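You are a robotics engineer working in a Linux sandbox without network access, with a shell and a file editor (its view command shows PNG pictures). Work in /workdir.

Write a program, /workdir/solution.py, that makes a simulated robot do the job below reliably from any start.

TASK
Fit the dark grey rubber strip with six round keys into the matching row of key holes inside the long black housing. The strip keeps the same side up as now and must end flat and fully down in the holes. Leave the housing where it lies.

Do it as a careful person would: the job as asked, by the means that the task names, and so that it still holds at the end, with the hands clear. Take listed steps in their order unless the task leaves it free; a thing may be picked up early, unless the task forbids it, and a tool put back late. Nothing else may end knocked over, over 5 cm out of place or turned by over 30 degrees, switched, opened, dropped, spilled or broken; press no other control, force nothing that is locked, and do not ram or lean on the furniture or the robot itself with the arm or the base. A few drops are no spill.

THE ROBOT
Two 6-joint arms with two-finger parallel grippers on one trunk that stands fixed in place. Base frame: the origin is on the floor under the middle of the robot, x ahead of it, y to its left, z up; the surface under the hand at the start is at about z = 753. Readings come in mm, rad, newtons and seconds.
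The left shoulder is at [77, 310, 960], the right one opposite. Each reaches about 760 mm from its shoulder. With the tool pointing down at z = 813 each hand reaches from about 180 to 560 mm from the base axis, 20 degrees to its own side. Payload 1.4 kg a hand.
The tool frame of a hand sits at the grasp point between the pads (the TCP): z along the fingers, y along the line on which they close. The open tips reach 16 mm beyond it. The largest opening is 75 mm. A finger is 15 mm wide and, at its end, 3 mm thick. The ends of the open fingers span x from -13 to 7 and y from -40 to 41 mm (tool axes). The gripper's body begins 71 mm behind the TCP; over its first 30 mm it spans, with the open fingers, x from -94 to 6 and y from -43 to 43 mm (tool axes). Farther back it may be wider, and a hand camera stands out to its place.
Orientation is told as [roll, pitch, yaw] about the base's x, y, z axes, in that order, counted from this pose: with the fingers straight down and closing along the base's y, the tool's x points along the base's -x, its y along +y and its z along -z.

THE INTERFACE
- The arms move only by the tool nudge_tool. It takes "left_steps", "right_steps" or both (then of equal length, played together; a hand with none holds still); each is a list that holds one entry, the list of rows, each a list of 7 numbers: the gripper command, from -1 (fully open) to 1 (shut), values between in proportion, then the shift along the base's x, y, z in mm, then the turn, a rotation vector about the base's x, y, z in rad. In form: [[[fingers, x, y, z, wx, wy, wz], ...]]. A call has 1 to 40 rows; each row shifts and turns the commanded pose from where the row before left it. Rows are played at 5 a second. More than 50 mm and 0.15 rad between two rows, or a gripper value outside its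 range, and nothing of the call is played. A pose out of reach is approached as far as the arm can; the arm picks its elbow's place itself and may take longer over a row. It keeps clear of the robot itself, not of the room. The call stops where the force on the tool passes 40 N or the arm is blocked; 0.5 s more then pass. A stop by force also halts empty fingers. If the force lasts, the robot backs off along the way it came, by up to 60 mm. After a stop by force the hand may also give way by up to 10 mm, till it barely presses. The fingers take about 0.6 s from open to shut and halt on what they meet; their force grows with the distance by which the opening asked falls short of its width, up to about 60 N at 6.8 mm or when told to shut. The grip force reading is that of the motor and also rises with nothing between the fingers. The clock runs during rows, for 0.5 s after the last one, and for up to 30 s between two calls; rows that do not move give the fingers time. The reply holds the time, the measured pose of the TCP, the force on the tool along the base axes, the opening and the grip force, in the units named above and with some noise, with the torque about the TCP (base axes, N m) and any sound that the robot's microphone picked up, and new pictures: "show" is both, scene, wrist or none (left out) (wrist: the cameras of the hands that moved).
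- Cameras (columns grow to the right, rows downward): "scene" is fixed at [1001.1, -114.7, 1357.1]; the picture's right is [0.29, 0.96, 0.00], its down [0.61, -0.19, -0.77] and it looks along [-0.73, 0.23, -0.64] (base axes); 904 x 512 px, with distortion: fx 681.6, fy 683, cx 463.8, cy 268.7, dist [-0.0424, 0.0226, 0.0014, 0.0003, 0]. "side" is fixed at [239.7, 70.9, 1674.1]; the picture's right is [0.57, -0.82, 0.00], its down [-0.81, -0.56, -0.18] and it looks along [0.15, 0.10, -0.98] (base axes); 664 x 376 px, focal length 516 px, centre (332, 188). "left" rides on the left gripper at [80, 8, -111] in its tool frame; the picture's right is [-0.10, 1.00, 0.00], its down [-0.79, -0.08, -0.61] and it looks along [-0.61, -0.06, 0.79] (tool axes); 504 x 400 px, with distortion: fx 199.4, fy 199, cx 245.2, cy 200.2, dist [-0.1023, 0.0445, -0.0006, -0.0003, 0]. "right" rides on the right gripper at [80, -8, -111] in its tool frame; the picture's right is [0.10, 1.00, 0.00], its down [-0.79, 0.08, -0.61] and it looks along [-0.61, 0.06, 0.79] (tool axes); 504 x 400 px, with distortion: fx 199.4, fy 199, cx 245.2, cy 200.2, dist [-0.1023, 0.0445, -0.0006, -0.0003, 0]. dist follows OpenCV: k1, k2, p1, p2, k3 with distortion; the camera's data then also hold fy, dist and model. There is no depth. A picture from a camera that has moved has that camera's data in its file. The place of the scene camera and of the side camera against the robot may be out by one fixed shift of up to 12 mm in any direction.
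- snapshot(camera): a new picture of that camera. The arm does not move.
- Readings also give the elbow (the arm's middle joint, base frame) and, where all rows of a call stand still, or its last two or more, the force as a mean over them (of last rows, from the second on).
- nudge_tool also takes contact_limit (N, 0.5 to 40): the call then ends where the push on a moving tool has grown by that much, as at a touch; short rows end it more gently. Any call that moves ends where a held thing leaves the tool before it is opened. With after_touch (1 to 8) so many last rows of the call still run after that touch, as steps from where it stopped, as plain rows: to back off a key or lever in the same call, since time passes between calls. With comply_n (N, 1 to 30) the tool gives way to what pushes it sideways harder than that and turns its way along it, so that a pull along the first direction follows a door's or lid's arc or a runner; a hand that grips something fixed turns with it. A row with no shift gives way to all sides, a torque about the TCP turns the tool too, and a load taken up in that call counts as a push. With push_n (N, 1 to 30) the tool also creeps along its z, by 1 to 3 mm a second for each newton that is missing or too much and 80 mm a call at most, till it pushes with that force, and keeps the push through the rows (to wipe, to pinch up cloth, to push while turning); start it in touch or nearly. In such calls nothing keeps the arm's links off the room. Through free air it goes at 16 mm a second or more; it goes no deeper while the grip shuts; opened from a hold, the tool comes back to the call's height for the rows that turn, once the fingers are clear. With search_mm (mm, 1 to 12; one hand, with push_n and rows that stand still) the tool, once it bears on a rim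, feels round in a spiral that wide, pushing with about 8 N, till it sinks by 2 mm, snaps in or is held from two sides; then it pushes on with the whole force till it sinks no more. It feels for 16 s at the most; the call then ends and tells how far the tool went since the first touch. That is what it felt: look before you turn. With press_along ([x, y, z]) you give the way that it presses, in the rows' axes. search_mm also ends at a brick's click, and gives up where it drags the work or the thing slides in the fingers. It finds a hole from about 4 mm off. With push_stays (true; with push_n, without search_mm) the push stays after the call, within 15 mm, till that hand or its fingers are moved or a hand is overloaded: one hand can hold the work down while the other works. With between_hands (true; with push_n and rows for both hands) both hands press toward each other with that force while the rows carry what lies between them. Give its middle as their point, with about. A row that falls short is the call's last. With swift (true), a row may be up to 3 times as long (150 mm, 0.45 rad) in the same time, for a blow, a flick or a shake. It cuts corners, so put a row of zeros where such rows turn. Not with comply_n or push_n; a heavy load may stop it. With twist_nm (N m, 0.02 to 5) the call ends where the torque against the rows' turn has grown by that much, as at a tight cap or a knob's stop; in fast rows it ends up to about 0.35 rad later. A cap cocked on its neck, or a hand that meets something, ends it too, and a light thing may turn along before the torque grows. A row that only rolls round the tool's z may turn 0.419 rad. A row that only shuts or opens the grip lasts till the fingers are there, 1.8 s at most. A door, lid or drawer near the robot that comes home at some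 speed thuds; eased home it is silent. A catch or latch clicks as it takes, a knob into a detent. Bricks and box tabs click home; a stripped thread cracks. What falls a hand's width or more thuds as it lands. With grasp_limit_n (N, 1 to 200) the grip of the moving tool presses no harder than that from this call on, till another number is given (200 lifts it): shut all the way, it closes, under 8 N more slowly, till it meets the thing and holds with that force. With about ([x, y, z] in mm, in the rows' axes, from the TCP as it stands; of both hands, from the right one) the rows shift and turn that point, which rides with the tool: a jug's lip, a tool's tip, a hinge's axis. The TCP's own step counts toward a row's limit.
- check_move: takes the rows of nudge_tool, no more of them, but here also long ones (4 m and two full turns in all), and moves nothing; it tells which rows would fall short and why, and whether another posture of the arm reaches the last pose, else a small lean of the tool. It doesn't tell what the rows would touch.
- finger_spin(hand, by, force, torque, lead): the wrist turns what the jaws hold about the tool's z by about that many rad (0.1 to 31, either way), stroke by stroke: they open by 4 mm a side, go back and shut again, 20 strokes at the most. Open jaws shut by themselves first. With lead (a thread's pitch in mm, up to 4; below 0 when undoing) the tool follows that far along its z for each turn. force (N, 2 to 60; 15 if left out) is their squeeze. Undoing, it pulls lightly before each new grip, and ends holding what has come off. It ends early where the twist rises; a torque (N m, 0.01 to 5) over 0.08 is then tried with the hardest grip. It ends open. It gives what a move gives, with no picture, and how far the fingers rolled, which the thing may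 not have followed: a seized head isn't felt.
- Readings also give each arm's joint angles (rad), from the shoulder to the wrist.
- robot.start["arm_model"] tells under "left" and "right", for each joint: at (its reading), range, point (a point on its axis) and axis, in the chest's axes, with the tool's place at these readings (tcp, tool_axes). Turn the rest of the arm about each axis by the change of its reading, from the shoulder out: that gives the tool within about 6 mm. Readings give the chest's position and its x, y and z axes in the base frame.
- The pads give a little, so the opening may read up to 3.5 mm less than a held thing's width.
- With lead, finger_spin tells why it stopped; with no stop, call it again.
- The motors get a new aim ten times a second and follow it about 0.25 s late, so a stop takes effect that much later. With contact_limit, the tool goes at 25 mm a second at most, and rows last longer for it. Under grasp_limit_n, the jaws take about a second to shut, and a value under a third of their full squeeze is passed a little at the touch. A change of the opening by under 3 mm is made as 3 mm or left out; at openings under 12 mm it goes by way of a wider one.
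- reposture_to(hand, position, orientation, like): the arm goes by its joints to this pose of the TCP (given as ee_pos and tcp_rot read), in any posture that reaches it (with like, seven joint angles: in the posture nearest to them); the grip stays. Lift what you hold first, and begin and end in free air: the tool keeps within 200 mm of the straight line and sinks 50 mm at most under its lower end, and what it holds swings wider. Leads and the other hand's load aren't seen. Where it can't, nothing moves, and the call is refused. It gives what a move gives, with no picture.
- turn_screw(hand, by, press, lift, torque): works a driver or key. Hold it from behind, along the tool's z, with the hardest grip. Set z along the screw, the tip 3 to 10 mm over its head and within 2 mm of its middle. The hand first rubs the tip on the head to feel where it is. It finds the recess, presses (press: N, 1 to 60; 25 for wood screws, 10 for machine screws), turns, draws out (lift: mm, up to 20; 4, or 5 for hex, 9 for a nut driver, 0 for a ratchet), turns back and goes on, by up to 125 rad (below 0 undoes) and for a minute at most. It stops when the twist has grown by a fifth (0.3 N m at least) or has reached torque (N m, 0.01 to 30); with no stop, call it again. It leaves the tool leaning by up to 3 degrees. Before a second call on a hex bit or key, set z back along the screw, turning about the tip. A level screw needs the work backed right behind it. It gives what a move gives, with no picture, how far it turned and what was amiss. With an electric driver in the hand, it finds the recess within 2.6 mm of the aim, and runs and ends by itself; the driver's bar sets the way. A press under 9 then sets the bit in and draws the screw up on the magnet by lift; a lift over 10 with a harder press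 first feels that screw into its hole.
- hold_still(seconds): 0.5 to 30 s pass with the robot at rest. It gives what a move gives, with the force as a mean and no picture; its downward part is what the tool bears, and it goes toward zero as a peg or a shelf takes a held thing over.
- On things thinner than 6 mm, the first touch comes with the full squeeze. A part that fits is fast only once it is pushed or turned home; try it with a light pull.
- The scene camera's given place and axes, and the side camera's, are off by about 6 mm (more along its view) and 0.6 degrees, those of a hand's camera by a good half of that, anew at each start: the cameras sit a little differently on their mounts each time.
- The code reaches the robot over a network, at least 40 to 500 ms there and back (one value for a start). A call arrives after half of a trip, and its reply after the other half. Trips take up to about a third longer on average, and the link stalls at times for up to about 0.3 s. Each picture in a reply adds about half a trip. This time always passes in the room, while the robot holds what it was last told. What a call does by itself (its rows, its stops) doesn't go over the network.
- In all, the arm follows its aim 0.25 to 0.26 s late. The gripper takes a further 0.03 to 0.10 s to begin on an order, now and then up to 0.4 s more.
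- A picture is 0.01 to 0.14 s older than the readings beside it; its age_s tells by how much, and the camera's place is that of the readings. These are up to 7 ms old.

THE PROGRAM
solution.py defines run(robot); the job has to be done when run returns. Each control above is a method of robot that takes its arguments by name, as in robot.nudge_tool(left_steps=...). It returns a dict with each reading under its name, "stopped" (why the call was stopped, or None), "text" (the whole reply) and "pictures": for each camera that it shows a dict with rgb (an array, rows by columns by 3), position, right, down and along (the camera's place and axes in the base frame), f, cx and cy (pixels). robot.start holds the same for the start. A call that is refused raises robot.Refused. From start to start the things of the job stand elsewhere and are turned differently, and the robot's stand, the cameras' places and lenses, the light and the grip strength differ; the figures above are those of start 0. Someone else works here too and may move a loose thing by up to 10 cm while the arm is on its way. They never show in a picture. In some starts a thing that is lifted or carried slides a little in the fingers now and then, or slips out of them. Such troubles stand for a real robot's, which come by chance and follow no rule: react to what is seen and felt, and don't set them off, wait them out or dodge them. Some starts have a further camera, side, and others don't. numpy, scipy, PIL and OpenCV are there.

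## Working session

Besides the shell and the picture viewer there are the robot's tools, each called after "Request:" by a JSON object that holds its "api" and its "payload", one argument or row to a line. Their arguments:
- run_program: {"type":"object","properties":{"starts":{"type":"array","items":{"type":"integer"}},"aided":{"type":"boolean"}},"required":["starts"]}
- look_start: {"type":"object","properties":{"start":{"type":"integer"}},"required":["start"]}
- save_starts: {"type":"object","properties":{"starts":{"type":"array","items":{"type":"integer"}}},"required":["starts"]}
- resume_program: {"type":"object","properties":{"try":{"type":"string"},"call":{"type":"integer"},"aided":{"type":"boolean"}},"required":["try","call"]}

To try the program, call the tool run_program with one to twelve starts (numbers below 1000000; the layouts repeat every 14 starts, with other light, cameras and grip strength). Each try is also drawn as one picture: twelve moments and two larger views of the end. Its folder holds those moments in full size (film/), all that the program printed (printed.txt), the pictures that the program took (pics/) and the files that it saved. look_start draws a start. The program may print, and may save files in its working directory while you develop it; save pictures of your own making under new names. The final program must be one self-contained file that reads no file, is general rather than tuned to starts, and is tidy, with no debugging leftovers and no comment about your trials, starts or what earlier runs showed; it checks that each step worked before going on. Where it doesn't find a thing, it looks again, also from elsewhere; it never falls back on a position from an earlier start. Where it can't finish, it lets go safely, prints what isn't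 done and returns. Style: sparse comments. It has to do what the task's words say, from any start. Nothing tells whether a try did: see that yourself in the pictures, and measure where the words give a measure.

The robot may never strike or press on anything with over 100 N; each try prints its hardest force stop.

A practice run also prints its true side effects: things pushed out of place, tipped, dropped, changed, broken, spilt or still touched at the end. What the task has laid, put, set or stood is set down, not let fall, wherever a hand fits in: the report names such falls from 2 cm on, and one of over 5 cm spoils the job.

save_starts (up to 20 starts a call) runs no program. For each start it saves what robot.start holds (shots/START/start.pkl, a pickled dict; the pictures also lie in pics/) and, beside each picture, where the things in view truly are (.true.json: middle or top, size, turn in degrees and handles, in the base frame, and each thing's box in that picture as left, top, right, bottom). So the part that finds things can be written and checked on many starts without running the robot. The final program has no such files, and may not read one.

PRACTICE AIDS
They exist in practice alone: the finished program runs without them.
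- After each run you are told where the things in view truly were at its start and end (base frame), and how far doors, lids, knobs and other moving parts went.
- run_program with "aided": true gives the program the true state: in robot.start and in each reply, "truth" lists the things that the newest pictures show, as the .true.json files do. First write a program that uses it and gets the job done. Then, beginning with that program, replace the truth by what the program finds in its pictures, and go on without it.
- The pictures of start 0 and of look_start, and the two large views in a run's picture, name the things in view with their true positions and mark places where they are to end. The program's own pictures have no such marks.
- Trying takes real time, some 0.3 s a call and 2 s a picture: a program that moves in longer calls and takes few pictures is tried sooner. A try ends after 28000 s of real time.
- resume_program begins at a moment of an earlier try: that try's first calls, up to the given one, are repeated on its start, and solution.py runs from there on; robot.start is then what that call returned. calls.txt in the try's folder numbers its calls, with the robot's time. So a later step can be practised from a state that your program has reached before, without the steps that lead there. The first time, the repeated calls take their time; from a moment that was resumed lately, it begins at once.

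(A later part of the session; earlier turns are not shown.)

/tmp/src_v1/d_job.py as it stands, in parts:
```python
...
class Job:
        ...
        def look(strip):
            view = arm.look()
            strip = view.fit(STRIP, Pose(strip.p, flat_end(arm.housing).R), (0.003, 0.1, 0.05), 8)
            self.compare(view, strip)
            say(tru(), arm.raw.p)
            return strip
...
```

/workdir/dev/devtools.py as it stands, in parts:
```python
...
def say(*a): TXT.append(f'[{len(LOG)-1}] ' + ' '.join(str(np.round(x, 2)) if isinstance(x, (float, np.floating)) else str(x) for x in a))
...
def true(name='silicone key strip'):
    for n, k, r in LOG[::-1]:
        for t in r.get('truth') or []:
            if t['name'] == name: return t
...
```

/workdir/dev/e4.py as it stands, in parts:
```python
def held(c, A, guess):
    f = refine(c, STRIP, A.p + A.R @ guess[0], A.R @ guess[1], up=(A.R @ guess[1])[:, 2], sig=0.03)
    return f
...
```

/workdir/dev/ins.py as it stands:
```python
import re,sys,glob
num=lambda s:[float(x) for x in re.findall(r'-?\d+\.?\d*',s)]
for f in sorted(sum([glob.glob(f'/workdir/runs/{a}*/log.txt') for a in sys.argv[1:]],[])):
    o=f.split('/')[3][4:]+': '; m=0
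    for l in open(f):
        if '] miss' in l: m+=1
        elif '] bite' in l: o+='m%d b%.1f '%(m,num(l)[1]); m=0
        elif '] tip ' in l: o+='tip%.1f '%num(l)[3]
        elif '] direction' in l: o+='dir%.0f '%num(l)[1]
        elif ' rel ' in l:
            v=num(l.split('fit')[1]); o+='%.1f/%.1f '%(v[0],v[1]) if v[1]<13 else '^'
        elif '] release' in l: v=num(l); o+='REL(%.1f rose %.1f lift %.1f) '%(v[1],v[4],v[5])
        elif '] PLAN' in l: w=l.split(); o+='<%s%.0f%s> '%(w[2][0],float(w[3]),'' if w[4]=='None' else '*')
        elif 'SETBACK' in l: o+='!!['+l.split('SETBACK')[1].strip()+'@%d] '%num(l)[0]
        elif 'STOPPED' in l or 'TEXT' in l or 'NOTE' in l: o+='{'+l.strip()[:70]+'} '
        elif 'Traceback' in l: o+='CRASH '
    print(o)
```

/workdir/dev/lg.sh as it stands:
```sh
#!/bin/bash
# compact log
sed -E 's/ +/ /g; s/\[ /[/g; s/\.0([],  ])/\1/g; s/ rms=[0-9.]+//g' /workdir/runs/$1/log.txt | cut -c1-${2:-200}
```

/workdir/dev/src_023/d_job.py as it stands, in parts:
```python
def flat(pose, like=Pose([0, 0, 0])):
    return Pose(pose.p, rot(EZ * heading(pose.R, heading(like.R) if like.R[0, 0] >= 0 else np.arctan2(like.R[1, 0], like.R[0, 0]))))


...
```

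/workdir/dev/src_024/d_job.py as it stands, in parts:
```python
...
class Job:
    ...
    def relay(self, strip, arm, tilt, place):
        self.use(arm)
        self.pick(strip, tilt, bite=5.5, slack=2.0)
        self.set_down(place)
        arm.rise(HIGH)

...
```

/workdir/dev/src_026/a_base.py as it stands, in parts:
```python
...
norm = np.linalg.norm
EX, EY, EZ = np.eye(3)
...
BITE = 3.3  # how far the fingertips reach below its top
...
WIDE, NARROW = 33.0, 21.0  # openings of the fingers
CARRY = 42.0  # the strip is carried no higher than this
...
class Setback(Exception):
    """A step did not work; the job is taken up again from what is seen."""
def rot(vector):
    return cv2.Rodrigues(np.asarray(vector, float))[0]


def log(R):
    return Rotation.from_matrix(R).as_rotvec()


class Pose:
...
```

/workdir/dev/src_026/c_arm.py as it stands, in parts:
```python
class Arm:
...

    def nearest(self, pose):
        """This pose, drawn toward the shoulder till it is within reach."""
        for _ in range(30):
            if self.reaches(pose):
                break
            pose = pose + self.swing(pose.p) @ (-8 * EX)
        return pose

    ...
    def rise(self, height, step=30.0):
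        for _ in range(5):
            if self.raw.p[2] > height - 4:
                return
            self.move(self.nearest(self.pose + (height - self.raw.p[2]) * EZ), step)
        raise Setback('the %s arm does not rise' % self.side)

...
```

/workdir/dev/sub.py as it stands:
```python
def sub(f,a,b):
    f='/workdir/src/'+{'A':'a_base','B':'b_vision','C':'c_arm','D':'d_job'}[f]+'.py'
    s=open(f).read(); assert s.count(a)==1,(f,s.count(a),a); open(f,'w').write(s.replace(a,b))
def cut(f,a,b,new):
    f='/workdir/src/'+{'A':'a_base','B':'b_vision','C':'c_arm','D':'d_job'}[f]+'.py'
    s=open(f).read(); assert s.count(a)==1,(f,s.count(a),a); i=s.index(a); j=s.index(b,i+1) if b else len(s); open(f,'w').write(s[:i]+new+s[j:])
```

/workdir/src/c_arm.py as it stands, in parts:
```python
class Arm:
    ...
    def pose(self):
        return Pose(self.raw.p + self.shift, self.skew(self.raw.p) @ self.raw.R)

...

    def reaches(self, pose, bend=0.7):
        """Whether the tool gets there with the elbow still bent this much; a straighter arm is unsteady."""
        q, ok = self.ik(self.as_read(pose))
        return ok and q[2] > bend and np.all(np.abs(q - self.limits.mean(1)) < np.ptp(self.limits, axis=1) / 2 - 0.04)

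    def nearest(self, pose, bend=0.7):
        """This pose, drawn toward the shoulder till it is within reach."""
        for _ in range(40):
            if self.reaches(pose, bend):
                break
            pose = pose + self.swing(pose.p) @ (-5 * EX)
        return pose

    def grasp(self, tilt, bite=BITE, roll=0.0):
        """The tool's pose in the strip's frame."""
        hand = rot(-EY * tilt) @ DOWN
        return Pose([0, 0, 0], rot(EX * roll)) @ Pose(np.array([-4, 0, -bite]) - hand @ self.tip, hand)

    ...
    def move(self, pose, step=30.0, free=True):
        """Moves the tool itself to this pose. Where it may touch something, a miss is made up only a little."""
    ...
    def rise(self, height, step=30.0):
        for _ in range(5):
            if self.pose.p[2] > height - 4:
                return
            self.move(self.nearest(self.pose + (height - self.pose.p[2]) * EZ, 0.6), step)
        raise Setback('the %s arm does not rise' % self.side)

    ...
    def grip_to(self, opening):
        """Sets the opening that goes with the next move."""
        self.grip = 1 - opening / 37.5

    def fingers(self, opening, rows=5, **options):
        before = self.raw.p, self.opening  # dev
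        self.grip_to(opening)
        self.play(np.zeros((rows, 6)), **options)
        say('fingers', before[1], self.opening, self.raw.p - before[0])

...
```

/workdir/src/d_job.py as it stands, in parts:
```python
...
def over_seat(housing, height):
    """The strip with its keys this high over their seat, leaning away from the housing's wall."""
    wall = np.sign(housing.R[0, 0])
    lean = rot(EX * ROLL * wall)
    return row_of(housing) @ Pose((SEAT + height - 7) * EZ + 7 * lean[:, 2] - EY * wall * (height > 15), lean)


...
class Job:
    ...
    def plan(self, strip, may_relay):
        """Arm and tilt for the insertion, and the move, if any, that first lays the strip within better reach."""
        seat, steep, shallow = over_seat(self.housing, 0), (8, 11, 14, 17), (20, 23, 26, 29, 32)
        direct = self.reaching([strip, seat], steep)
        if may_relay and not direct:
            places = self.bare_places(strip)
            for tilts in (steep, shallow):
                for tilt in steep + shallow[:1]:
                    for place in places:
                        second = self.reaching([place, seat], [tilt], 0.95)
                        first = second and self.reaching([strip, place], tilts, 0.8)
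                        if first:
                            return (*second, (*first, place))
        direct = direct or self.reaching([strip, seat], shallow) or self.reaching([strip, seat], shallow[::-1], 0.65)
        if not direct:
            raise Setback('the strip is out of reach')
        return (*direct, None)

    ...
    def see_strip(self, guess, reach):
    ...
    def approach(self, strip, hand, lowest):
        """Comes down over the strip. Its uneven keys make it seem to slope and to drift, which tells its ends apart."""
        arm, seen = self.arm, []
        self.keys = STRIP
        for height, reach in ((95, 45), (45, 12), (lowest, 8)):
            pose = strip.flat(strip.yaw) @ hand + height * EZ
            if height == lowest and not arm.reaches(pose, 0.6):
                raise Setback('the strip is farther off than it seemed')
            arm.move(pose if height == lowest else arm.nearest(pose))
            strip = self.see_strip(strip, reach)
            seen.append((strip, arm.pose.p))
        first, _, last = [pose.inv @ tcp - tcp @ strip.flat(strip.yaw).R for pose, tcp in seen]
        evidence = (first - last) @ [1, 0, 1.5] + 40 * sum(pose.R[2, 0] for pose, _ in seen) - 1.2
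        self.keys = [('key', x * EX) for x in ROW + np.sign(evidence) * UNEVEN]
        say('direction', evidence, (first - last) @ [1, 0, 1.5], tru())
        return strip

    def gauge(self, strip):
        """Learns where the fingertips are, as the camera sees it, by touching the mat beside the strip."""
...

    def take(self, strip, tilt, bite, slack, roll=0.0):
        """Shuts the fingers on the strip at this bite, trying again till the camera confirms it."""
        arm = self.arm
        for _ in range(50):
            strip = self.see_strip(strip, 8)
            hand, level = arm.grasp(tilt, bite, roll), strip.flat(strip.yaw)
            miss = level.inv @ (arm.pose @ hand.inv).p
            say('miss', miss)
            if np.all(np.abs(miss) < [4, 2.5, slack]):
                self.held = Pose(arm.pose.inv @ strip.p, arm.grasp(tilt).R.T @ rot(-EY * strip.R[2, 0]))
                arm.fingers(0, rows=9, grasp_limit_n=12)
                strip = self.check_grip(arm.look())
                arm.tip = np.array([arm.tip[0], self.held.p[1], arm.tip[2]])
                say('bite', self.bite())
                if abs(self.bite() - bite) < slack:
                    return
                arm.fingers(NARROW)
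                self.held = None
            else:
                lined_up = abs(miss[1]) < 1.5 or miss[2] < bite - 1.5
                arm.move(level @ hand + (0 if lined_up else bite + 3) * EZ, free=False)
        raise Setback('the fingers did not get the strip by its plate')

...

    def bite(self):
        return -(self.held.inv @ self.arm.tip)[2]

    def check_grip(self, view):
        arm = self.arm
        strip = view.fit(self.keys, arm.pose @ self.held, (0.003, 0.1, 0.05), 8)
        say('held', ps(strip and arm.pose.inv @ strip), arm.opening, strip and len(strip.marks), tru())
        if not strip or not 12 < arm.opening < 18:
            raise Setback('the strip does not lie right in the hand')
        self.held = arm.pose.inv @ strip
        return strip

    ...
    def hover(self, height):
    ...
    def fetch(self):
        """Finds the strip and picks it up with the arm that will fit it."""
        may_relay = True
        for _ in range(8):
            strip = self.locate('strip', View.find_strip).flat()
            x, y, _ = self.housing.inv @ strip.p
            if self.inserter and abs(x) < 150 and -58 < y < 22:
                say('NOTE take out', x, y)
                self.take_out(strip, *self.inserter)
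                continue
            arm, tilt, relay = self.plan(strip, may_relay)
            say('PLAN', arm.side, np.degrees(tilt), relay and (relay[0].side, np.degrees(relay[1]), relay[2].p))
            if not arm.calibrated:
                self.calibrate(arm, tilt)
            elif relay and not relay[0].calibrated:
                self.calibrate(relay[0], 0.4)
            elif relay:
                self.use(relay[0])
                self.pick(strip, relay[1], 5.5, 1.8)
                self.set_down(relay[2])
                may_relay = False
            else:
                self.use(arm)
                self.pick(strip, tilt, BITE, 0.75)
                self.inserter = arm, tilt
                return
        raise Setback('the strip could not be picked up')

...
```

```bash
cd /workdir; dev/lg.sh 028_start45 150 | awk -F'[][]' '$2>=3 && $2<=14' | sed -E 's/ T \[.*//' | cut -c1-110; echo;  dev/lg.sh 028_start42 150 | awk -F'[][]' '$2>=30 && $2<=45' | sed -E 's/ H \[.*//' | cut -c1-130; echo; dev/lg.sh 028_start46 190 | awk -F'[][]' '$2>=56 && $2<=100' | grep -E 'rel|mv|held' | sed -E 's/\| H.*//; s/bend.*//; s/held.*T /T /; s/\] +/] /' | paste - - - | sed -E 's/\[[0-9]+\] //g' | cut -c1-170
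```

```text
[3] mv [-1.2 1.7 3.2] bend 1.85 [-6.09 4.62 5.27 -10.64 0. -7.68] [0. 0. 0. 0. 0. 0.]
[4] mv [1.93 1.01 -0.04] bend 0.76 [3.9 -4.85 8.89 -4.27 1.86 0.93] [0. 0. 0. 0. 0. 0.]
[5] housing [444.97 -67. 757.51] [1.96 -1.49 -169.12] n=28/28 [419.1 -39.4 875.8]
[6] mv [-1.11 1.77 -1.49] bend 0.77 [3.82 -6.52 9.89 -7.63 0.29 1.36] [0. 0. 0. 0. 0. 0.]
[7] housing [441.1 -59.61 763.66] [0.5 -0.25 -170.63] n=24/25 [424.3 -46.33 829.85]
[7] lean left [2.84 0.98 -2.11] [-9.34 0.67 3.37]
[8] mv [0. 0.5 -5.73] bend 0.67 [3.82 -1.58 4.64 -2.38 0.29 1.36] [0. 0. 0. 0. 0. 0.]
[9] mv [-1.1 0.7 -5.93] bend 0.67 [3.82 -0.37 -0.61 2.87 0.29 1.36] [0. 0. 0. 0. 0. 0.]
[10] mv [-1.3 1.3 -8.23] bend 0.67 [3.82 -0.28 -5.86 8.12 0.29 1.36] [0. 0. 0. 0. 0. 0.]
[11] mv [-2.4 0.8 -5.33] bend 0.66 [3.82 1.88 -11.11 13.37 0.29 1.36] [0. 0. 0. 0. 0. 0.]
[12] mv [-2.5 2.3 -2.73] bend 0.65 [3.82 4.19 -16.36 15. 0.29 1.36] [0. 0. 0. 0. 0. 0.]
[12] SETBACK the left arm does not rise
[13] located strip [444.78 75.67 765.09] [0. 0.75 12.79] n=6/6 [317.46 -54.34 956.07]
[13] PLAN left 11 None
[14] mv [0.59 0.55 -0.57] bend 1.21 [3.92 0.57 -11.11 10.3 -0.9 1.91] [0. 0. 0. 0. 0. 0.]

[30] touch [-1.7 -2.2 -0.1 -0.1 -0.2 0.3]
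[31] strip [512.01 14.65 763.68] [0. 0.36 33.05] n=6/6 T [497, 40, 757] 34 0 [753, 762]
[31] tip [8.77 0.04 20.48]
[32] fingers 32.6 20.7 [0.2 1.4 0. ]
[33] strip [510.31 16.96 764.13] [-0. 0.53 32.34] n=6/6 T [496, 43, 757] 34 0 [753, 762]
[33] miss [-5.19 -2.36 -6.25]
[34] mv [-3.96 -2.89 -4.76] bend 0.94 [-0.04 15.73 -16.76 13.2 4.78 -3.2 ] [-0.16 -2.29 0.22 -4.5 0.05 0.22]
[35] strip [509.64 18.9 765.3 ] [0. 0.32 32.46] n=6/6 T [496, 43, 757] 34 0 [753, 762]
[35] miss [-5.8 -2.37 -6.12]
[36] mv [0.5 -0.73 -0.73] bend 0.93 [-0.04 15.73 -16.76 13.2 4.78 -3.2 ] [-0.03 -3.23 1.27 -5.19 0.05 0.22]
[37] strip [509.29 19.31 765.48] [0. 0.28 32.57] n=6/6 T [496, 43, 757] 34 0 [753, 762]
[37] miss [0.03 -1.58 -1.12]
[38] mv [0.25 -1.03 -2.11] bend 0.94 [-0.04 15.73 -16.76 13.2 4.78 -3.2 ] [0.31 -3.98 0.27 -5.19 -0.7 0.22]
[39] strip [509.14 19.01 765.77] [0. 0.37 32.61] n=6/6 T [496, 43, 757] 34 0 [753, 762]
[39] miss [-0.17 -0.82 -2.51]
[40] mv [0.59 -0.12 -0.91] bend 0.93 [-0.04 15.73 -16.76 13.2 4.78 -3.2 ] [0.33 -5.69 2.63 -6.35 -1.46 0.22]
[41] strip [509.54 19.5 765.12] [-0. 0.14 32.56] n=6/6 T [496, 43, 757] 34 0 [753, 762]
[41] miss [-0.07 -0.86 0.15]
[42] fingers 20.7 0 [1.7 2.4 3.6]
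[43] held [9.61 2.1 18.72] [-179.8 -25.37 179.51] 0 4 T [494, 45, 757] 34 0 [753, 762]
[43] SETBACK the strip does not lie right in the hand
[44] fingers 0 0 [0. 0. 0.1]
[45] mv [0.3 -2.2 -4.45] bend 0.71 [-0.04 15.73 -16.41 12.47 4.78 -3.2 ] [0. 0. 0. 0. 0. 0.]

mv [-0.49 1.16 -0.75] 	T [413, -42, 767] 166 6 [762, 773] H [414, -43] -14.0	rel [-1.36 -0.45 9.72] [5.92 0.36 0.08] fit [1.45 7.88] 
mv [-0.37 0.41 -1.34] 	T [413, -42, 766] 166 6 [761, 772] H [414, -43] -14.0	rel [-0.53 -0.32 8.7 ] [5.88 0.15 0.15] fit [0.77 6.64] 
mv [-0.9 0.94 -1.85] 	T [414, -42, 763] 166 6 [758, 768] H [414, -43] -14.0	rel [-0.01 -0.12 5.17] [5.68 0.04 0.17] fit [0.74 3. ] 
mv [-0.95 -0.73 -0.73] 	T [414, -42, 763] 166 6 [758, 768] H [414, -43] -14.0	rel [-0.08 0.05 5.04] [5.73 0.04 0.04] fit [0.8 2.88] 
mv [0.42 -0.45 1.51] 	T [414, -43, 765] 166 6 [760, 771] H [414, -43] -14.0	rel [0.86 -0.57 7.78] [5.73 -0.11 0.06] fit [0.89 5.69] 
mv [0.54 0.8 0.22] 	T [414, -42, 764] 166 6 [759, 769] H [414, -42] -14.0	rel [0.55 -1.71 7.4 ] [13.31 0.01 -0.07] fit [0.57 5.21] 
mv [1.8 -0.03 0.9 ] 	T [413, -43, 761] 166 1 [756, 766] H [414, -42] -14.0	rel [-0.14 -1.04 3.54] [-1.55 -0.32 0.02] fit [1.25 1.65] 
mv [0.29 0.05 0.5 ] 	T [417, -41, 767] 165 6 [761, 772] H [414, -40] -15.0	rel [2.73 -0.02 9.21] [5.29 -0.24 -0.03] fit [2.83 7.25] 
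mv [1.58 -0.9 2.34] 	T [415, -41, 770] 165 6 [764, 775] H [414, -40] -15.0	rel [1.41 -1.16 12.04] [5.6 -0.1 -0.13] fit [1.55 9.93] 
mv [-0.57 0.23 -1.33] 	T [413, -40, 767] 165 6 [761, 772] H [414, -40] -15.0	rel [-1.23 -0.16 9.04] [5.95 0.22 -0.21] fit [1.47 7.06] 
mv [2.3 -1.74 4.57] 	T [416, -43, 772] 166 6 [766, 778] H [414, -40] -15.0	rel [3. -2.86 14.66] [5.2 -0.6 0.21] fit [3.92 13.06] 
mv [-1.48 1.01 -3.62] 	T [413, -39, 766] 166 6 [761, 771] H [414, -40] -15.0	rel [-1.35 -0.31 8.4 ] [6.89 0.19 0.12] fit [1.52 6.38] 
mv [-0.74 0.46 -1.16] 	T [413, -40, 766] 165 6 [761, 771] H [414, -40] -15.0	rel [-1.27 -0.45 8.67] [5.26 0.03 -0.08] fit [1.3 6.49] 
mv [-0.82 0.09 -0.3 ] 	T [415, -39, 769] 165 6 [763, 774] H [414, -40] -15.0	rel [0.5 0.44 11.02] [5.7 -0.14 -0.11] fit [1.35 8.96] 
mv [-0.36 -0.2 -0.64] 	T [414, -40, 768] 165 6 [763, 773] H [414, -40] -15.0	rel [-0.14 -0.15 10.32] [5.86 -0.04 -0.19] fit [0.77 8.16] 
mv [0.38 1.22 0.09] 	T [413, -40, 763] 165 6 [758, 768] H [414, -40] -14.0	rel [-0.46 -0.62 5.45] [5.71 0.15 -0.02] fit [0.48 3.4 ] 
mv [0.6 -0.11 0.72] 	release 17.9 rose [0.5 -0.6 4.9] lifted 4.9 T [414, -39, 764] 166 0 [759, 768] H [414, -40] -14.0	mv [-0.6 -0.6 0.1] 
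mv [0.56 0.84 2.51] 	mv [-0.1 -1.31 2.02] 	release 17.9 rose [-0.2 -1.6 5.9] lifted -0.09 T [414, -35, 760] 166 0 [755, 764] H [415, -36] -14.0
mv [-0.09 0.5 -0.56] 		
```

```bash
cd /workdir/dev; cat > q4.py <<'E'
import re,glob,numpy as np
num=lambda s:[float(x) for x in re.findall(r'-?\d+\.?\d*(?:e-?\d+)?',s)]
D=[]
for f in sorted(glob.glob('/workdir/runs/02[5-9]*/log.txt')+glob.glob('/workdir/runs/03*/log.txt')):
    for l in open(f):
        if ' mv [' in l:
            v=num(l); D.append((v[4],np.linalg.norm(v[1:4]),v[3],any(v[11:17])))
D=np.array(D)
for a,b in zip([0,.5,.6,.65,.7,.75,.8,.85,.9,1,1.2],[.5,.6,.65,.7,.75,.8,.85,.9,1,1.2,2]):
    s=''
    for c in (0,1):
        m=(D[:,0]>=a)&(D[:,0]<b)&(D[:,3]==c)
        if m.sum(): s+='  | n%4d med %.1f p90 %.1f zmean %.1f'%(m.sum(),np.median(D[m,1]),np.percentile(D[m,1],90),D[m,2].mean())
    print(a,b,s)
E
python q4.py
cat > e10.py <<'E'
from sub import *
sub('C','def reaches(self, pose, bend=0.7)','def reaches(self, pose, bend=0.78)')
sub('C','''    def nearest(self, pose, bend=0.7):''','''    def nearest(self, pose):''')
sub('C','self.reaches(pose, bend):','self.reaches(pose):')
sub('C','* EZ, 0.6), step)','* EZ), step)')
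cut('D','    def take(','    def bite(','''    def pinch(self, strip, tilt, force):
        """Shuts the fingers on the strip, which also shows where their middle is."""
        arm = self.arm
        self.held = Pose(arm.pose.inv @ strip.p, arm.grasp(tilt).R.T @ rot(-EY * strip.R[2, 0]))
        arm.fingers(0, rows=9, grasp_limit_n=force)
        strip = self.check_grip(arm.look())
        arm.tip = np.array([arm.tip[0], self.held.p[1], arm.tip[2]])
        say('bite', self.bite(), arm.tip)
        return strip

    def pick(self, strip, tilt):
        """Takes the strip with the fingertips right down on the mat."""
        self.arm.grip_to(WIDE)
        strip = self.gauge(self.approach(strip, self.arm.grasp(tilt), 10))
        self.source = strip.flat(strip.yaw)
        return self.pinch(strip, tilt, 30)

    def take(self, strip, tilt, bite, slack, roll=0.0):
        """Takes the strip at this bite, trying again till the camera confirms it."""
        arm = self.arm
        for _ in range(50):
            if self.held:
                arm.fingers(NARROW)
                self.held = None
            strip = self.see_strip(strip, 8)
            hand, level = arm.grasp(tilt, bite, roll), strip.flat(strip.yaw)
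            miss = level.inv @ (arm.pose @ hand.inv).p
            say('miss', miss)
            if np.all(np.abs(miss) < [4, 2.5, slack]):
                strip = self.pinch(strip, tilt, 12)
                if abs(self.bite() - bite) < slack:
                    return
            else:
                lined_up = abs(miss[1]) < 1.5 or miss[2] < bite - 1.5
                arm.move(level @ hand + (0 if lined_up else bite + 3) * EZ, free=False)
        raise Setback('the fingers did not get the strip by its plate')

    def lift(self):
        arm = self.arm
        arm.rise(arm.pose.p[2] + max(15, self.source.p[2] + CARRY - (arm.pose @ self.held).p[2]), step=12)
        self.check_grip(arm.look())

''')
sub('D','''                self.pick(strip, relay[1], 5.5, 1.8)
''','''                self.pick(strip, relay[1])
                self.lift()
''')
sub('D','''                self.pick(strip, tilt, BITE, 0.75)
''','''                self.take(self.pick(strip, tilt), tilt, BITE, 0.75)
                self.lift()
''')
sub('D','(0.003, 0.1, 0.05), 8)','(0.003, 0.1, 0.05), 10)')
sub('D','not arm.reaches(pose, 0.6)','not arm.reaches(pose, 0.65)')
sub('D','shallow[::-1], 0.65)','shallow[::-1], 0.7)')
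sub('D','tilts, 0.8)','tilts, 0.85)')
E
python e10.py
cat > x7.py <<'E'

import random
_ins = Job.insert
def insert(self):
    self.drops = getattr(self, 'drops', 0) + 1
    if self.drops > 5: return _ins(self)
    arm = self.arm
    u = random.random() * 1.35
    goal = over_seat(self.housing, CARRY - 3) @ self.held.inv
    if u < 1:
        a = arm.pose
        arm.move(Pose(a.p + (goal.p - a.p) * u, rot(log(goal.R @ a.R.T) * u) @ a.R), step=20)
    else:
        self.hover(CARRY - 3); self.hover(CARRY - 3 - (u - 1) / .35 * 27)
    arm.look(); t0 = true()
    arm.fingers(NARROW); arm.fingers(NARROW); arm.look(); t = true(); h = true('key holes')
    H = Pose(h['top'], rot(EZ * np.radians(h['yaw'])))
    say('NOTE DROP u', u, 'from', (H.inv @ t0['centre']).round(), 'to', (H.inv @ t['centre']).round(), 'tilt', t['tilt'], 'yaw', (t['yaw'] - h['yaw'] + 90) % 180 - 90)
    self.bad = t['tilt'] > 20
    raise Setback('dropped')
Job.insert = insert
_att = Job.attempt
def attempt(self):
    if getattr(self, 'bad', 0):
        self.bad += 1
        if self.bad > 3: return
    _att(self)
Job.attempt = attempt
E
cd ..; dev/mk.sh src/d_job.py dev/x7.py; sed -i 's/l.strip()\[:70\]/re.sub(" +"," ",l.strip())[:110 if "NOTE" in l else 70]/' dev/ins.py
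```

```text
0 0.5   | n  11 med 5.5 p90 14.9 zmean 0.4  | n  48 med 6.1 p90 9.8 zmean 5.0
0.5 0.6   | n   9 med 2.2 p90 5.8 zmean 0.5  | n  36 med 6.4 p90 12.3 zmean 5.3
0.6 0.65   | n  24 med 2.3 p90 5.3 zmean -0.8  | n  44 med 7.8 p90 10.3 zmean 5.1
0.65 0.7   | n  46 med 3.0 p90 6.4 zmean -1.6  | n  18 med 2.1 p90 6.1 zmean 0.2
0.7 0.75   | n  54 med 3.1 p90 6.7 zmean -0.8  | n   3 med 3.3 p90 5.6 zmean 3.3
0.75 0.8   | n  50 med 2.7 p90 5.8 zmean -0.8  | n   5 med 2.5 p90 3.2 zmean -0.3
0.8 0.85   | n  35 med 2.4 p90 4.4 zmean -0.8  | n  21 med 2.4 p90 4.9 zmean -0.4
0.85 0.9   | n  50 med 2.4 p90 5.6 zmean -0.2  | n  31 med 1.8 p90 4.0 zmean 1.4
0.9 1   | n 106 med 2.2 p90 6.0 zmean -0.7  | n 192 med 1.8 p90 3.8 zmean -0.2
1 1.2   | n 150 med 2.0 p90 4.2 zmean -0.7  | n 183 med 1.6 p90 3.1 zmean 0.1
1.2 2   | n 395 med 2.4 p90 4.7 zmean 0.0  | n 138 med 1.5 p90 3.2 zmean 0.1
```

Request:
{"api": "run_program", "payload": {
  "starts": [43,49,50,51,53,55,44,45],
  "aided": true
}}

```text
start 43: the program ran to its end; ended at 410 s after 343 calls; force stops 0; side effects: none; picture: runs/029_start43/film.png
truly, at the start (base frame, mm): silicone key strip middle [423.0, 28.0, 757.0], turned 18.0 degrees; key holes top [435.0, -105.0, 755.0], turned 167.0 degrees; lot card middle [366.0, -250.0, 761.0], turned -90.0 degrees; key strip tray middle [490.0, -250.0, 771.0], turned -92.0 degrees; panel housing middle [440.0, -84.0, 768.0], turned 167.0 degrees; circuit board middle [414.0, -407.0, 793.0], turned -135.0 degrees; inspection stamp middle [400.0, 185.0, 792.0], turned 0.0 degrees; circuit board middle [429.0, -399.0, 766.0], turned -105.0 degrees; circuit board middle [416.0, -426.0, 783.0], turned -93.0 degrees; circuit board middle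 [461.0, -396.0, 765.0], turned -149.0 degrees; circuit board middle [473.0, -404.0, 784.0], turned -115.0 degrees; circuit board middle [496.0, -401.0, 772.0], turned 94.0 degrees; circuit board middle [443.0, -449.0, 774.0], turned -126.0 degrees; circuit board middle [549.0, -396.0, 771.0], turned -84.0 degrees; circuit board middle [478.0, -469.0, 774.0], turned -139.0 degrees; circuit board middle [501.0, -475.0, 776.0], turned -115.0 degrees
truly, at the end (base frame, mm): silicone key strip middle [425.0, -21.0, 759.0], turned 4.0 degrees; key holes top [434.0, -109.0, 755.0], turned 168.0 degrees; circuit board middle [414.0, -407.0, 793.0], turned -135.0 degrees; circuit board middle [416.0, -426.0, 783.0], turned -93.0 degrees; circuit board middle [429.0, -399.0, 766.0], turned -105.0 degrees; circuit board middle [443.0, -449.0, 774.0], turned -126.0 degrees; circuit board middle [473.0, -404.0, 784.0], turned -115.0 degrees; circuit board middle [461.0, -396.0, 765.0], turned -149.0 degrees; lot card middle [366.0, -250.0, 761.0], turned -90.0 degrees; circuit board middle [478.0, -469.0, 774.0], turned -139.0 degrees; circuit board middle [496.0, -401.0, 772.0], turned 94.0 degrees; circuit board middle [501.0, -475.0, 776.0], turned -115.0 degrees; inspection stamp middle [400.0, 185.0, 792.0], turned 0.0 degrees; circuit board middle [528.0, -476.0, 777.0], turned -142.0 degrees; key strip tray middle [490.0, -250.0, 771.0], turned -92.0 degrees; circuit board middle [549.0, -396.0, 771.0], turned -84.0 degrees
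The strip is seated.

start 49: the program ran to its end; ended at 272 s after 225 calls; force stops 0; side effects: none; picture: runs/029_start49/film.png
truly, at the start (base frame, mm): silicone key strip middle [477.0, -11.0, 757.0], turned -142.0 degrees; key holes top [420.0, -88.0, 755.0], turned 0.0 degrees; inspection stamp middle [350.0, 135.0, 792.0], turned 0.0 degrees; ink pad middle [485.0, 142.0, 761.0], turned -90.0 degrees; panel housing middle [420.0, -109.0, 768.0], turned 0.0 degrees; lot card middle [316.0, -300.0, 761.0], turned -90.0 degrees; key strip tray middle [440.0, -300.0, 771.0], turned -92.0 degrees; tester mains plug middle [645.0, 188.0, 819.0], turned 0.0 degrees; green tested bin middle [650.0, -30.0, 783.0], turned -91.0 degrees; circuit board middle [364.0, -457.0, 793.0], turned -135.0 degrees; circuit board middle [651.0, -30.0, 762.0], turned -3.0 degrees; circuit board middle [411.0, -446.0, 765.0], turned -149.0 degrees; circuit board middle [379.0, -449.0, 766.0], turned -105.0 degrees; circuit board middle [423.0, -454.0, 784.0], turned -115.0 degrees; circuit board middle [366.0, -476.0, 783.0], turned -93.0 degrees; circuit board middle [446.0, -451.0, 772.0], turned 94.0 degrees
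truly, at the end (base frame, mm): silicone key strip middle [416.0, -84.0, 764.0], turned -180.0 degrees; key holes top [417.0, -82.0, 755.0], turned 0.0 degrees; circuit board middle [364.0, -457.0, 793.0], turned -135.0 degrees; circuit board middle [366.0, -476.0, 783.0], turned -93.0 degrees; circuit board middle [379.0, -449.0, 766.0], turned -105.0 degrees; lot card middle [316.0, -300.0, 761.0], turned -90.0 degrees; circuit board middle [423.0, -454.0, 784.0], turned -115.0 degrees; circuit board middle [411.0, -446.0, 765.0], turned -149.0 degrees; circuit board middle [393.0, -499.0, 774.0], turned -126.0 degrees; circuit board middle [446.0, -451.0, 772.0], turned 94.0 degrees; circuit board middle [402.0, -523.0, 776.0], turned -39.0 degrees; circuit board middle [428.0, -519.0, 774.0], turned -139.0 degrees; key strip tray middle [440.0, -300.0, 771.0], turned -92.0 degrees; circuit board middle [451.0, -525.0, 776.0], turned -115.0 degrees; circuit board middle [478.0, -526.0, 777.0], turned -142.0 degrees; circuit board middle [499.0, -446.0, 771.0], turned -84.0 degrees
truly, parts that move: tester lid turns from 0 (shut) to 100 (open) degrees: -0 at the start, -0 to -0 on the way, -0 at the end
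The strip is seated.

start 50: the program ran to its end; ended at 212 s after 172 calls; force stops 0; side effects: none; picture: runs/029_start50/film.png
truly, at the start (base frame, mm): silicone key strip middle [471.0, 68.0, 757.0], turned 28.0 degrees; key holes top [433.0, -50.0, 755.0], turned 9.0 degrees; inspection stamp middle [400.0, 185.0, 792.0], turned 0.0 degrees; lot card middle [366.0, -250.0, 761.0], turned -90.0 degrees; panel housing middle [436.0, -71.0, 768.0], turned 9.0 degrees; ink pad middle [535.0, 192.0, 761.0], turned -90.0 degrees; key strip tray middle [490.0, -250.0, 771.0], turned -92.0 degrees; circuit board middle [414.0, -407.0, 793.0], turned -135.0 degrees; circuit board middle [429.0, -399.0, 766.0], turned -105.0 degrees; circuit board middle [416.0, -426.0, 783.0], turned -93.0 degrees; circuit board middle [461.0, -396.0, 765.0], turned -149.0 degrees; circuit board middle [473.0, -404.0, 784.0], turned -115.0 degrees; circuit board middle [496.0, -401.0, 772.0], turned 94.0 degrees; circuit board middle [443.0, -449.0, 774.0], turned -126.0 degrees; circuit board middle [549.0, -396.0, 771.0], turned -84.0 degrees; tester mains plug middle [695.0, 238.0, 819.0], turned 0.0 degrees
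truly, at the end (base frame, mm): silicone key strip middle [428.0, -15.0, 757.0], turned 9.0 degrees; key holes top [433.0, -50.0, 755.0], turned 9.0 degrees; circuit board middle [414.0, -407.0, 793.0], turned -135.0 degrees; circuit board middle [416.0, -426.0, 783.0], turned -93.0 degrees; circuit board middle [429.0, -399.0, 766.0], turned -105.0 degrees; circuit board middle [443.0, -449.0, 774.0], turned -126.0 degrees; circuit board middle [461.0, -396.0, 765.0], turned -149.0 degrees; circuit board middle [473.0, -404.0, 784.0], turned -115.0 degrees; lot card middle [366.0, -250.0, 761.0], turned -90.0 degrees; circuit board middle [478.0, -469.0, 774.0], turned -139.0 degrees; circuit board middle [496.0, -401.0, 772.0], turned 94.0 degrees; circuit board middle [501.0, -475.0, 776.0], turned -115.0 degrees; inspection stamp middle [400.0, 185.0, 792.0], turned 0.0 degrees; circuit board middle [528.0, -476.0, 777.0], turned -142.0 degrees; key strip tray middle [490.0, -250.0, 771.0], turned -92.0 degrees; circuit board middle [549.0, -396.0, 771.0], turned -84.0 degrees
The strip is seated.

start 51: the program ran to its end; ended at 277 s after 224 calls; force stops 1, the hardest at 40 N; side effects: none; picture: runs/029_start51/film.png
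truly, at the start (base frame, mm): silicone key strip middle [417.0, 6.0, 757.0], turned -23.0 degrees; key holes top [413.0, -82.0, 755.0], turned -8.0 degrees; inspection stamp middle [350.0, 185.0, 792.0], turned 0.0 degrees; lot card middle [316.0, -250.0, 761.0], turned -90.0 degrees; panel housing middle [410.0, -103.0, 768.0], turned -8.0 degrees; ink pad middle [485.0, 192.0, 761.0], turned -90.0 degrees; key strip tray middle [440.0, -250.0, 771.0], turned -92.0 degrees; circuit board middle [364.0, -407.0, 793.0], turned -135.0 degrees; circuit board middle [411.0, -396.0, 765.0], turned -149.0 degrees; circuit board middle [379.0, -399.0, 766.0], turned -105.0 degrees; circuit board middle [366.0, -426.0, 783.0], turned -93.0 degrees; circuit board middle [423.0, -404.0, 784.0], turned -115.0 degrees; circuit board middle [446.0, -401.0, 772.0], turned 94.0 degrees; circuit board middle [393.0, -449.0, 774.0], turned -126.0 degrees; tester mains plug middle [645.0, 238.0, 819.0], turned 0.0 degrees; circuit board middle [499.0, -396.0, 771.0], turned -84.0 degrees
truly, at the end (base frame, mm): silicone key strip middle [418.0, -50.0, 758.0], turned -5.0 degrees; key holes top [416.0, -38.0, 769.0], turned -3.0 degrees; circuit board middle [364.0, -407.0, 793.0], turned -135.0 degrees; circuit board middle [366.0, -426.0, 783.0], turned -93.0 degrees; circuit board middle [379.0, -399.0, 766.0], turned -105.0 degrees; circuit board middle [393.0, -449.0, 774.0], turned -126.0 degrees; circuit board middle [423.0, -404.0, 784.0], turned -115.0 degrees; circuit board middle [411.0, -396.0, 765.0], turned -149.0 degrees; circuit board middle [428.0, -469.0, 774.0], turned -139.0 degrees; circuit board middle [446.0, -401.0, 772.0], turned 94.0 degrees; lot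 card middle [316.0, -250.0, 761.0], turned -90.0 degrees; circuit board middle [451.0, -475.0, 776.0], turned -115.0 degrees; circuit board middle [478.0, -476.0, 777.0], turned -142.0 degrees; circuit board middle [499.0, -396.0, 771.0], turned -84.0 degrees; inspection stamp middle [350.0, 185.0, 792.0], turned 0.0 degrees; key strip tray middle [440.0, -250.0, 771.0], turned -92.0 degrees
truly, parts that move: tester lid turns from 0 (shut) to 100 (open) degrees: -0 at the start, -0 to -0 on the way, -0 at the end
The strip is not fitted: the housing is not where it was seen.

start 53: the program ran to its end; ended at 629 s after 457 calls; force stops 0; side effects: panel was pushed out of place; picture: runs/029_start53/film.png
truly, at the start (base frame, mm): silicone key strip middle [343.0, 102.0, 757.0], turned 25.0 degrees; key holes top [420.0, 12.0, 755.0], turned 0.0 degrees; inspection stamp middle [350.0, 235.0, 792.0], turned 0.0 degrees; ink pad middle [485.0, 242.0, 761.0], turned -90.0 degrees; panel housing middle [420.0, -9.0, 768.0], turned 0.0 degrees; lot card middle [316.0, -200.0, 761.0], turned -90.0 degrees; key strip tray middle [440.0, -200.0, 771.0], turned -92.0 degrees; tester mains plug middle [645.0, 288.0, 819.0], turned 0.0 degrees; circuit board middle [364.0, -357.0, 793.0], turned -135.0 degrees; circuit board middle [411.0, -346.0, 765.0], turned -149.0 degrees; circuit board middle [380.0, -349.0, 766.0], turned -105.0 degrees; circuit board middle [423.0, -354.0, 784.0], turned -115.0 degrees; circuit board middle [446.0, -351.0, 772.0], turned 94.0 degrees; circuit board middle [366.0, -376.0, 783.0], turned -93.0 degrees; green tested bin middle [650.0, 70.0, 783.0], turned -91.0 degrees; red reject bin middle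 [650.0, -55.0, 783.0], turned -89.0 degrees
truly, at the end (base frame, mm): silicone key strip middle [360.0, 77.0, 765.0], turned 17.0 degrees; key holes top [360.0, 81.0, 755.0], turned 17.0 degrees; circuit board middle [364.0, -357.0, 793.0], turned -135.0 degrees; circuit board middle [366.0, -376.0, 783.0], turned -93.0 degrees; circuit board middle [393.0, -399.0, 774.0], turned -126.0 degrees; circuit board middle [380.0, -349.0, 766.0], turned -105.0 degrees; circuit board middle [402.0, -423.0, 776.0], turned -39.0 degrees; circuit board middle [423.0, -354.0, 784.0], turned -115.0 degrees; circuit board middle [428.0, -419.0, 774.0], turned -139.0 degrees; circuit board middle [411.0, -346.0, 765.0], turned -149.0 degrees; inspection stamp middle [350.0, 235.0, 792.0], turned 0.0 degrees; circuit board middle [451.0, -425.0, 776.0], turned -115.0 degrees; circuit board middle [446.0, -351.0, 772.0], turned 94.0 degrees; circuit board middle [478.0, -426.0, 777.0], turned -142.0 degrees; lot card middle [316.0, -200.0, 761.0], turned -90.0 degrees; circuit board middle [499.0, -346.0, 771.0], turned -84.0 degrees
The strip is not fitted: the strip is not where it was seen.

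start 55: the program ran to its end; ended at 499 s after 358 calls; force stops 0; side effects: none; picture: runs/029_start55/film.png
truly, at the start (base frame, mm): silicone key strip middle [329.0, 129.0, 757.0], turned 134.0 degrees; key holes top [405.0, -16.0, 755.0], turned -177.0 degrees; panel housing middle [404.0, 5.0, 768.0], turned -177.0 degrees; lot card middle [316.0, -200.0, 761.0], turned -90.0 degrees; inspection stamp middle [350.0, 235.0, 792.0], turned 0.0 degrees; key strip tray middle [440.0, -200.0, 771.0], turned -92.0 degrees; ink pad middle [485.0, 242.0, 761.0], turned -90.0 degrees; circuit board middle [364.0, -357.0, 793.0], turned -135.0 degrees; circuit board middle [411.0, -346.0, 765.0], turned -149.0 degrees; circuit board middle [379.0, -349.0, 766.0], turned -105.0 degrees; circuit board middle [423.0, -354.0, 784.0], turned -115.0 degrees; circuit board middle [446.0, -351.0, 772.0], turned 94.0 degrees; circuit board middle [366.0, -376.0, 783.0], turned -93.0 degrees; red reject bin middle [650.0, -55.0, 783.0], turned -89.0 degrees; circuit board middle [499.0, -346.0, 771.0], turned -84.0 degrees; circuit board middle [649.0, -56.0, 762.0], turned 3.0 degrees
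truly, at the end (base frame, mm): silicone key strip middle [400.0, -16.0, 763.0], turned -177.0 degrees; key holes top [400.0, -16.0, 755.0], turned -177.0 degrees; circuit board middle [364.0, -357.0, 793.0], turned -135.0 degrees; circuit board middle [366.0, -376.0, 783.0], turned -93.0 degrees; circuit board middle [393.0, -399.0, 774.0], turned -126.0 degrees; circuit board middle [379.0, -349.0, 766.0], turned -105.0 degrees; circuit board middle [402.0, -423.0, 776.0], turned -39.0 degrees; circuit board middle [423.0, -354.0, 784.0], turned -115.0 degrees; circuit board middle [428.0, -419.0, 774.0], turned -139.0 degrees; circuit board middle [411.0, -346.0, 765.0], turned -149.0 degrees; inspection stamp middle [350.0, 235.0, 792.0], turned 0.0 degrees; circuit board middle [451.0, -425.0, 776.0], turned -115.0 degrees; circuit board middle [446.0, -351.0, 772.0], turned 94.0 degrees; circuit board middle [478.0, -426.0, 777.0], turned -142.0 degrees; lot card middle [316.0, -200.0, 761.0], turned -90.0 degrees; circuit board middle [499.0, -346.0, 771.0], turned -84.0 degrees
The strip is not fitted: the strip is not where it was seen.

start 44: the program ran to its end; ended at 270 s after 196 calls; force stops 0; side effects: none; picture: runs/029_start44/film.png
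truly, at the start (base frame, mm): silicone key strip middle [392.0, 53.0, 757.0], turned -49.0 degrees; key holes top [392.0, -78.0, 755.0], turned 4.0 degrees; inspection stamp middle [350.0, 185.0, 792.0], turned 0.0 degrees; ink pad middle [485.0, 192.0, 761.0], turned -90.0 degrees; lot card middle [316.0, -250.0, 761.0], turned -90.0 degrees; key strip tray middle [440.0, -250.0, 771.0], turned -92.0 degrees; panel housing middle [394.0, -99.0, 768.0], turned 4.0 degrees; circuit board middle [364.0, -407.0, 793.0], turned -135.0 degrees; circuit board middle [411.0, -396.0, 765.0], turned -149.0 degrees; circuit board middle [423.0, -404.0, 784.0], turned -115.0 degrees; circuit board middle [379.0, -399.0, 766.0], turned -105.0 degrees; circuit board middle [366.0, -426.0, 783.0], turned -93.0 degrees; circuit board middle [446.0, -401.0, 772.0], turned 94.0 degrees; tester mains plug middle [645.0, 238.0, 819.0], turned 0.0 degrees; circuit board middle [393.0, -449.0, 774.0], turned -126.0 degrees; circuit board middle [499.0, -396.0, 771.0], turned -84.0 degrees
truly, at the end (base frame, mm): silicone key strip middle [465.0, 26.0, 759.0], turned -33.0 degrees; key holes top [392.0, -76.0, 755.0], turned 4.0 degrees; circuit board middle [364.0, -407.0, 793.0], turned -135.0 degrees; circuit board middle [366.0, -426.0, 783.0], turned -93.0 degrees; circuit board middle [393.0, -449.0, 774.0], turned -126.0 degrees; circuit board middle [379.0, -399.0, 766.0], turned -105.0 degrees; circuit board middle [423.0, -404.0, 784.0], turned -115.0 degrees; circuit board middle [411.0, -396.0, 765.0], turned -149.0 degrees; circuit board middle [402.0, -473.0, 776.0], turned -39.0 degrees; circuit board middle [428.0, -469.0, 774.0], turned -139.0 degrees; circuit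 board middle [446.0, -401.0, 772.0], turned 94.0 degrees; lot card middle [316.0, -250.0, 761.0], turned -90.0 degrees; circuit board middle [451.0, -475.0, 776.0], turned -115.0 degrees; inspection stamp middle [350.0, 185.0, 792.0], turned 0.0 degrees; circuit board middle [478.0, -476.0, 777.0], turned -142.0 degrees; circuit board middle [499.0, -396.0, 771.0], turned -84.0 degrees
truly, parts that move: tester lid turns from 0 (shut) to 100 (open) degrees: -0 at the start, -0 to -0 on the way, -0 at the end
The strip is seated.

start 45: the program ran to its end; ended at 114 s after 78 calls; force stops 0; side effects: none; picture: runs/029_start45/film.png
truly, at the start (base frame, mm): silicone key strip middle [449.0, 76.0, 757.0], turned -167.0 degrees; key holes top [441.0, -61.0, 755.0], turned -171.0 degrees; inspection stamp middle [400.0, 185.0, 792.0], turned 0.0 degrees; lot card middle [366.0, -250.0, 761.0], turned -90.0 degrees; key strip tray middle [490.0, -250.0, 771.0], turned -92.0 degrees; panel housing middle [437.0, -40.0, 768.0], turned -171.0 degrees; ink pad middle [535.0, 192.0, 761.0], turned -90.0 degrees; circuit board middle [414.0, -407.0, 793.0], turned -135.0 degrees; circuit board middle [461.0, -396.0, 765.0], turned -149.0 degrees; circuit board middle [429.0, -399.0, 766.0], turned -105.0 degrees; circuit board middle [416.0, -426.0, 783.0], turned -93.0 degrees; circuit board middle [473.0, -404.0, 784.0], turned -115.0 degrees; circuit board middle [496.0, -401.0, 772.0], turned 94.0 degrees; circuit board middle [443.0, -449.0, 774.0], turned -126.0 degrees; circuit board middle [549.0, -396.0, 771.0], turned -84.0 degrees; circuit board middle [478.0, -469.0, 774.0], turned -139.0 degrees
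truly, at the end (base frame, mm): silicone key strip middle [473.0, -9.0, 770.0], turned -171.0 degrees; key holes top [441.0, -61.0, 755.0], turned -171.0 degrees; circuit board middle [414.0, -407.0, 793.0], turned -135.0 degrees; circuit board middle [416.0, -426.0, 783.0], turned -93.0 degrees; circuit board middle [429.0, -399.0, 766.0], turned -105.0 degrees; circuit board middle [443.0, -449.0, 774.0], turned -126.0 degrees; lot card middle [366.0, -250.0, 761.0], turned -90.0 degrees; circuit board middle [461.0, -396.0, 765.0], turned -149.0 degrees; circuit board middle [473.0, -404.0, 784.0], turned -115.0 degrees; circuit board middle [452.0, -473.0, 776.0], turned -39.0 degrees; circuit board middle [478.0, -469.0, 774.0], turned -139.0 degrees; circuit board middle [496.0, -401.0, 772.0], turned 94.0 degrees; inspection stamp middle [400.0, 185.0, 792.0], turned 0.0 degrees; circuit board middle [501.0, -475.0, 776.0], turned -115.0 degrees; circuit board middle [528.0, -476.0, 777.0], turned -142.0 degrees; key strip tray middle [490.0, -250.0, 771.0], turned -92.0 degrees
truly, parts that move: tester lid turns from 0 (shut) to 100 (open) degrees: -0 at the start, -0 to -0 on the way, -0 at the end
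The strip is seated.
```

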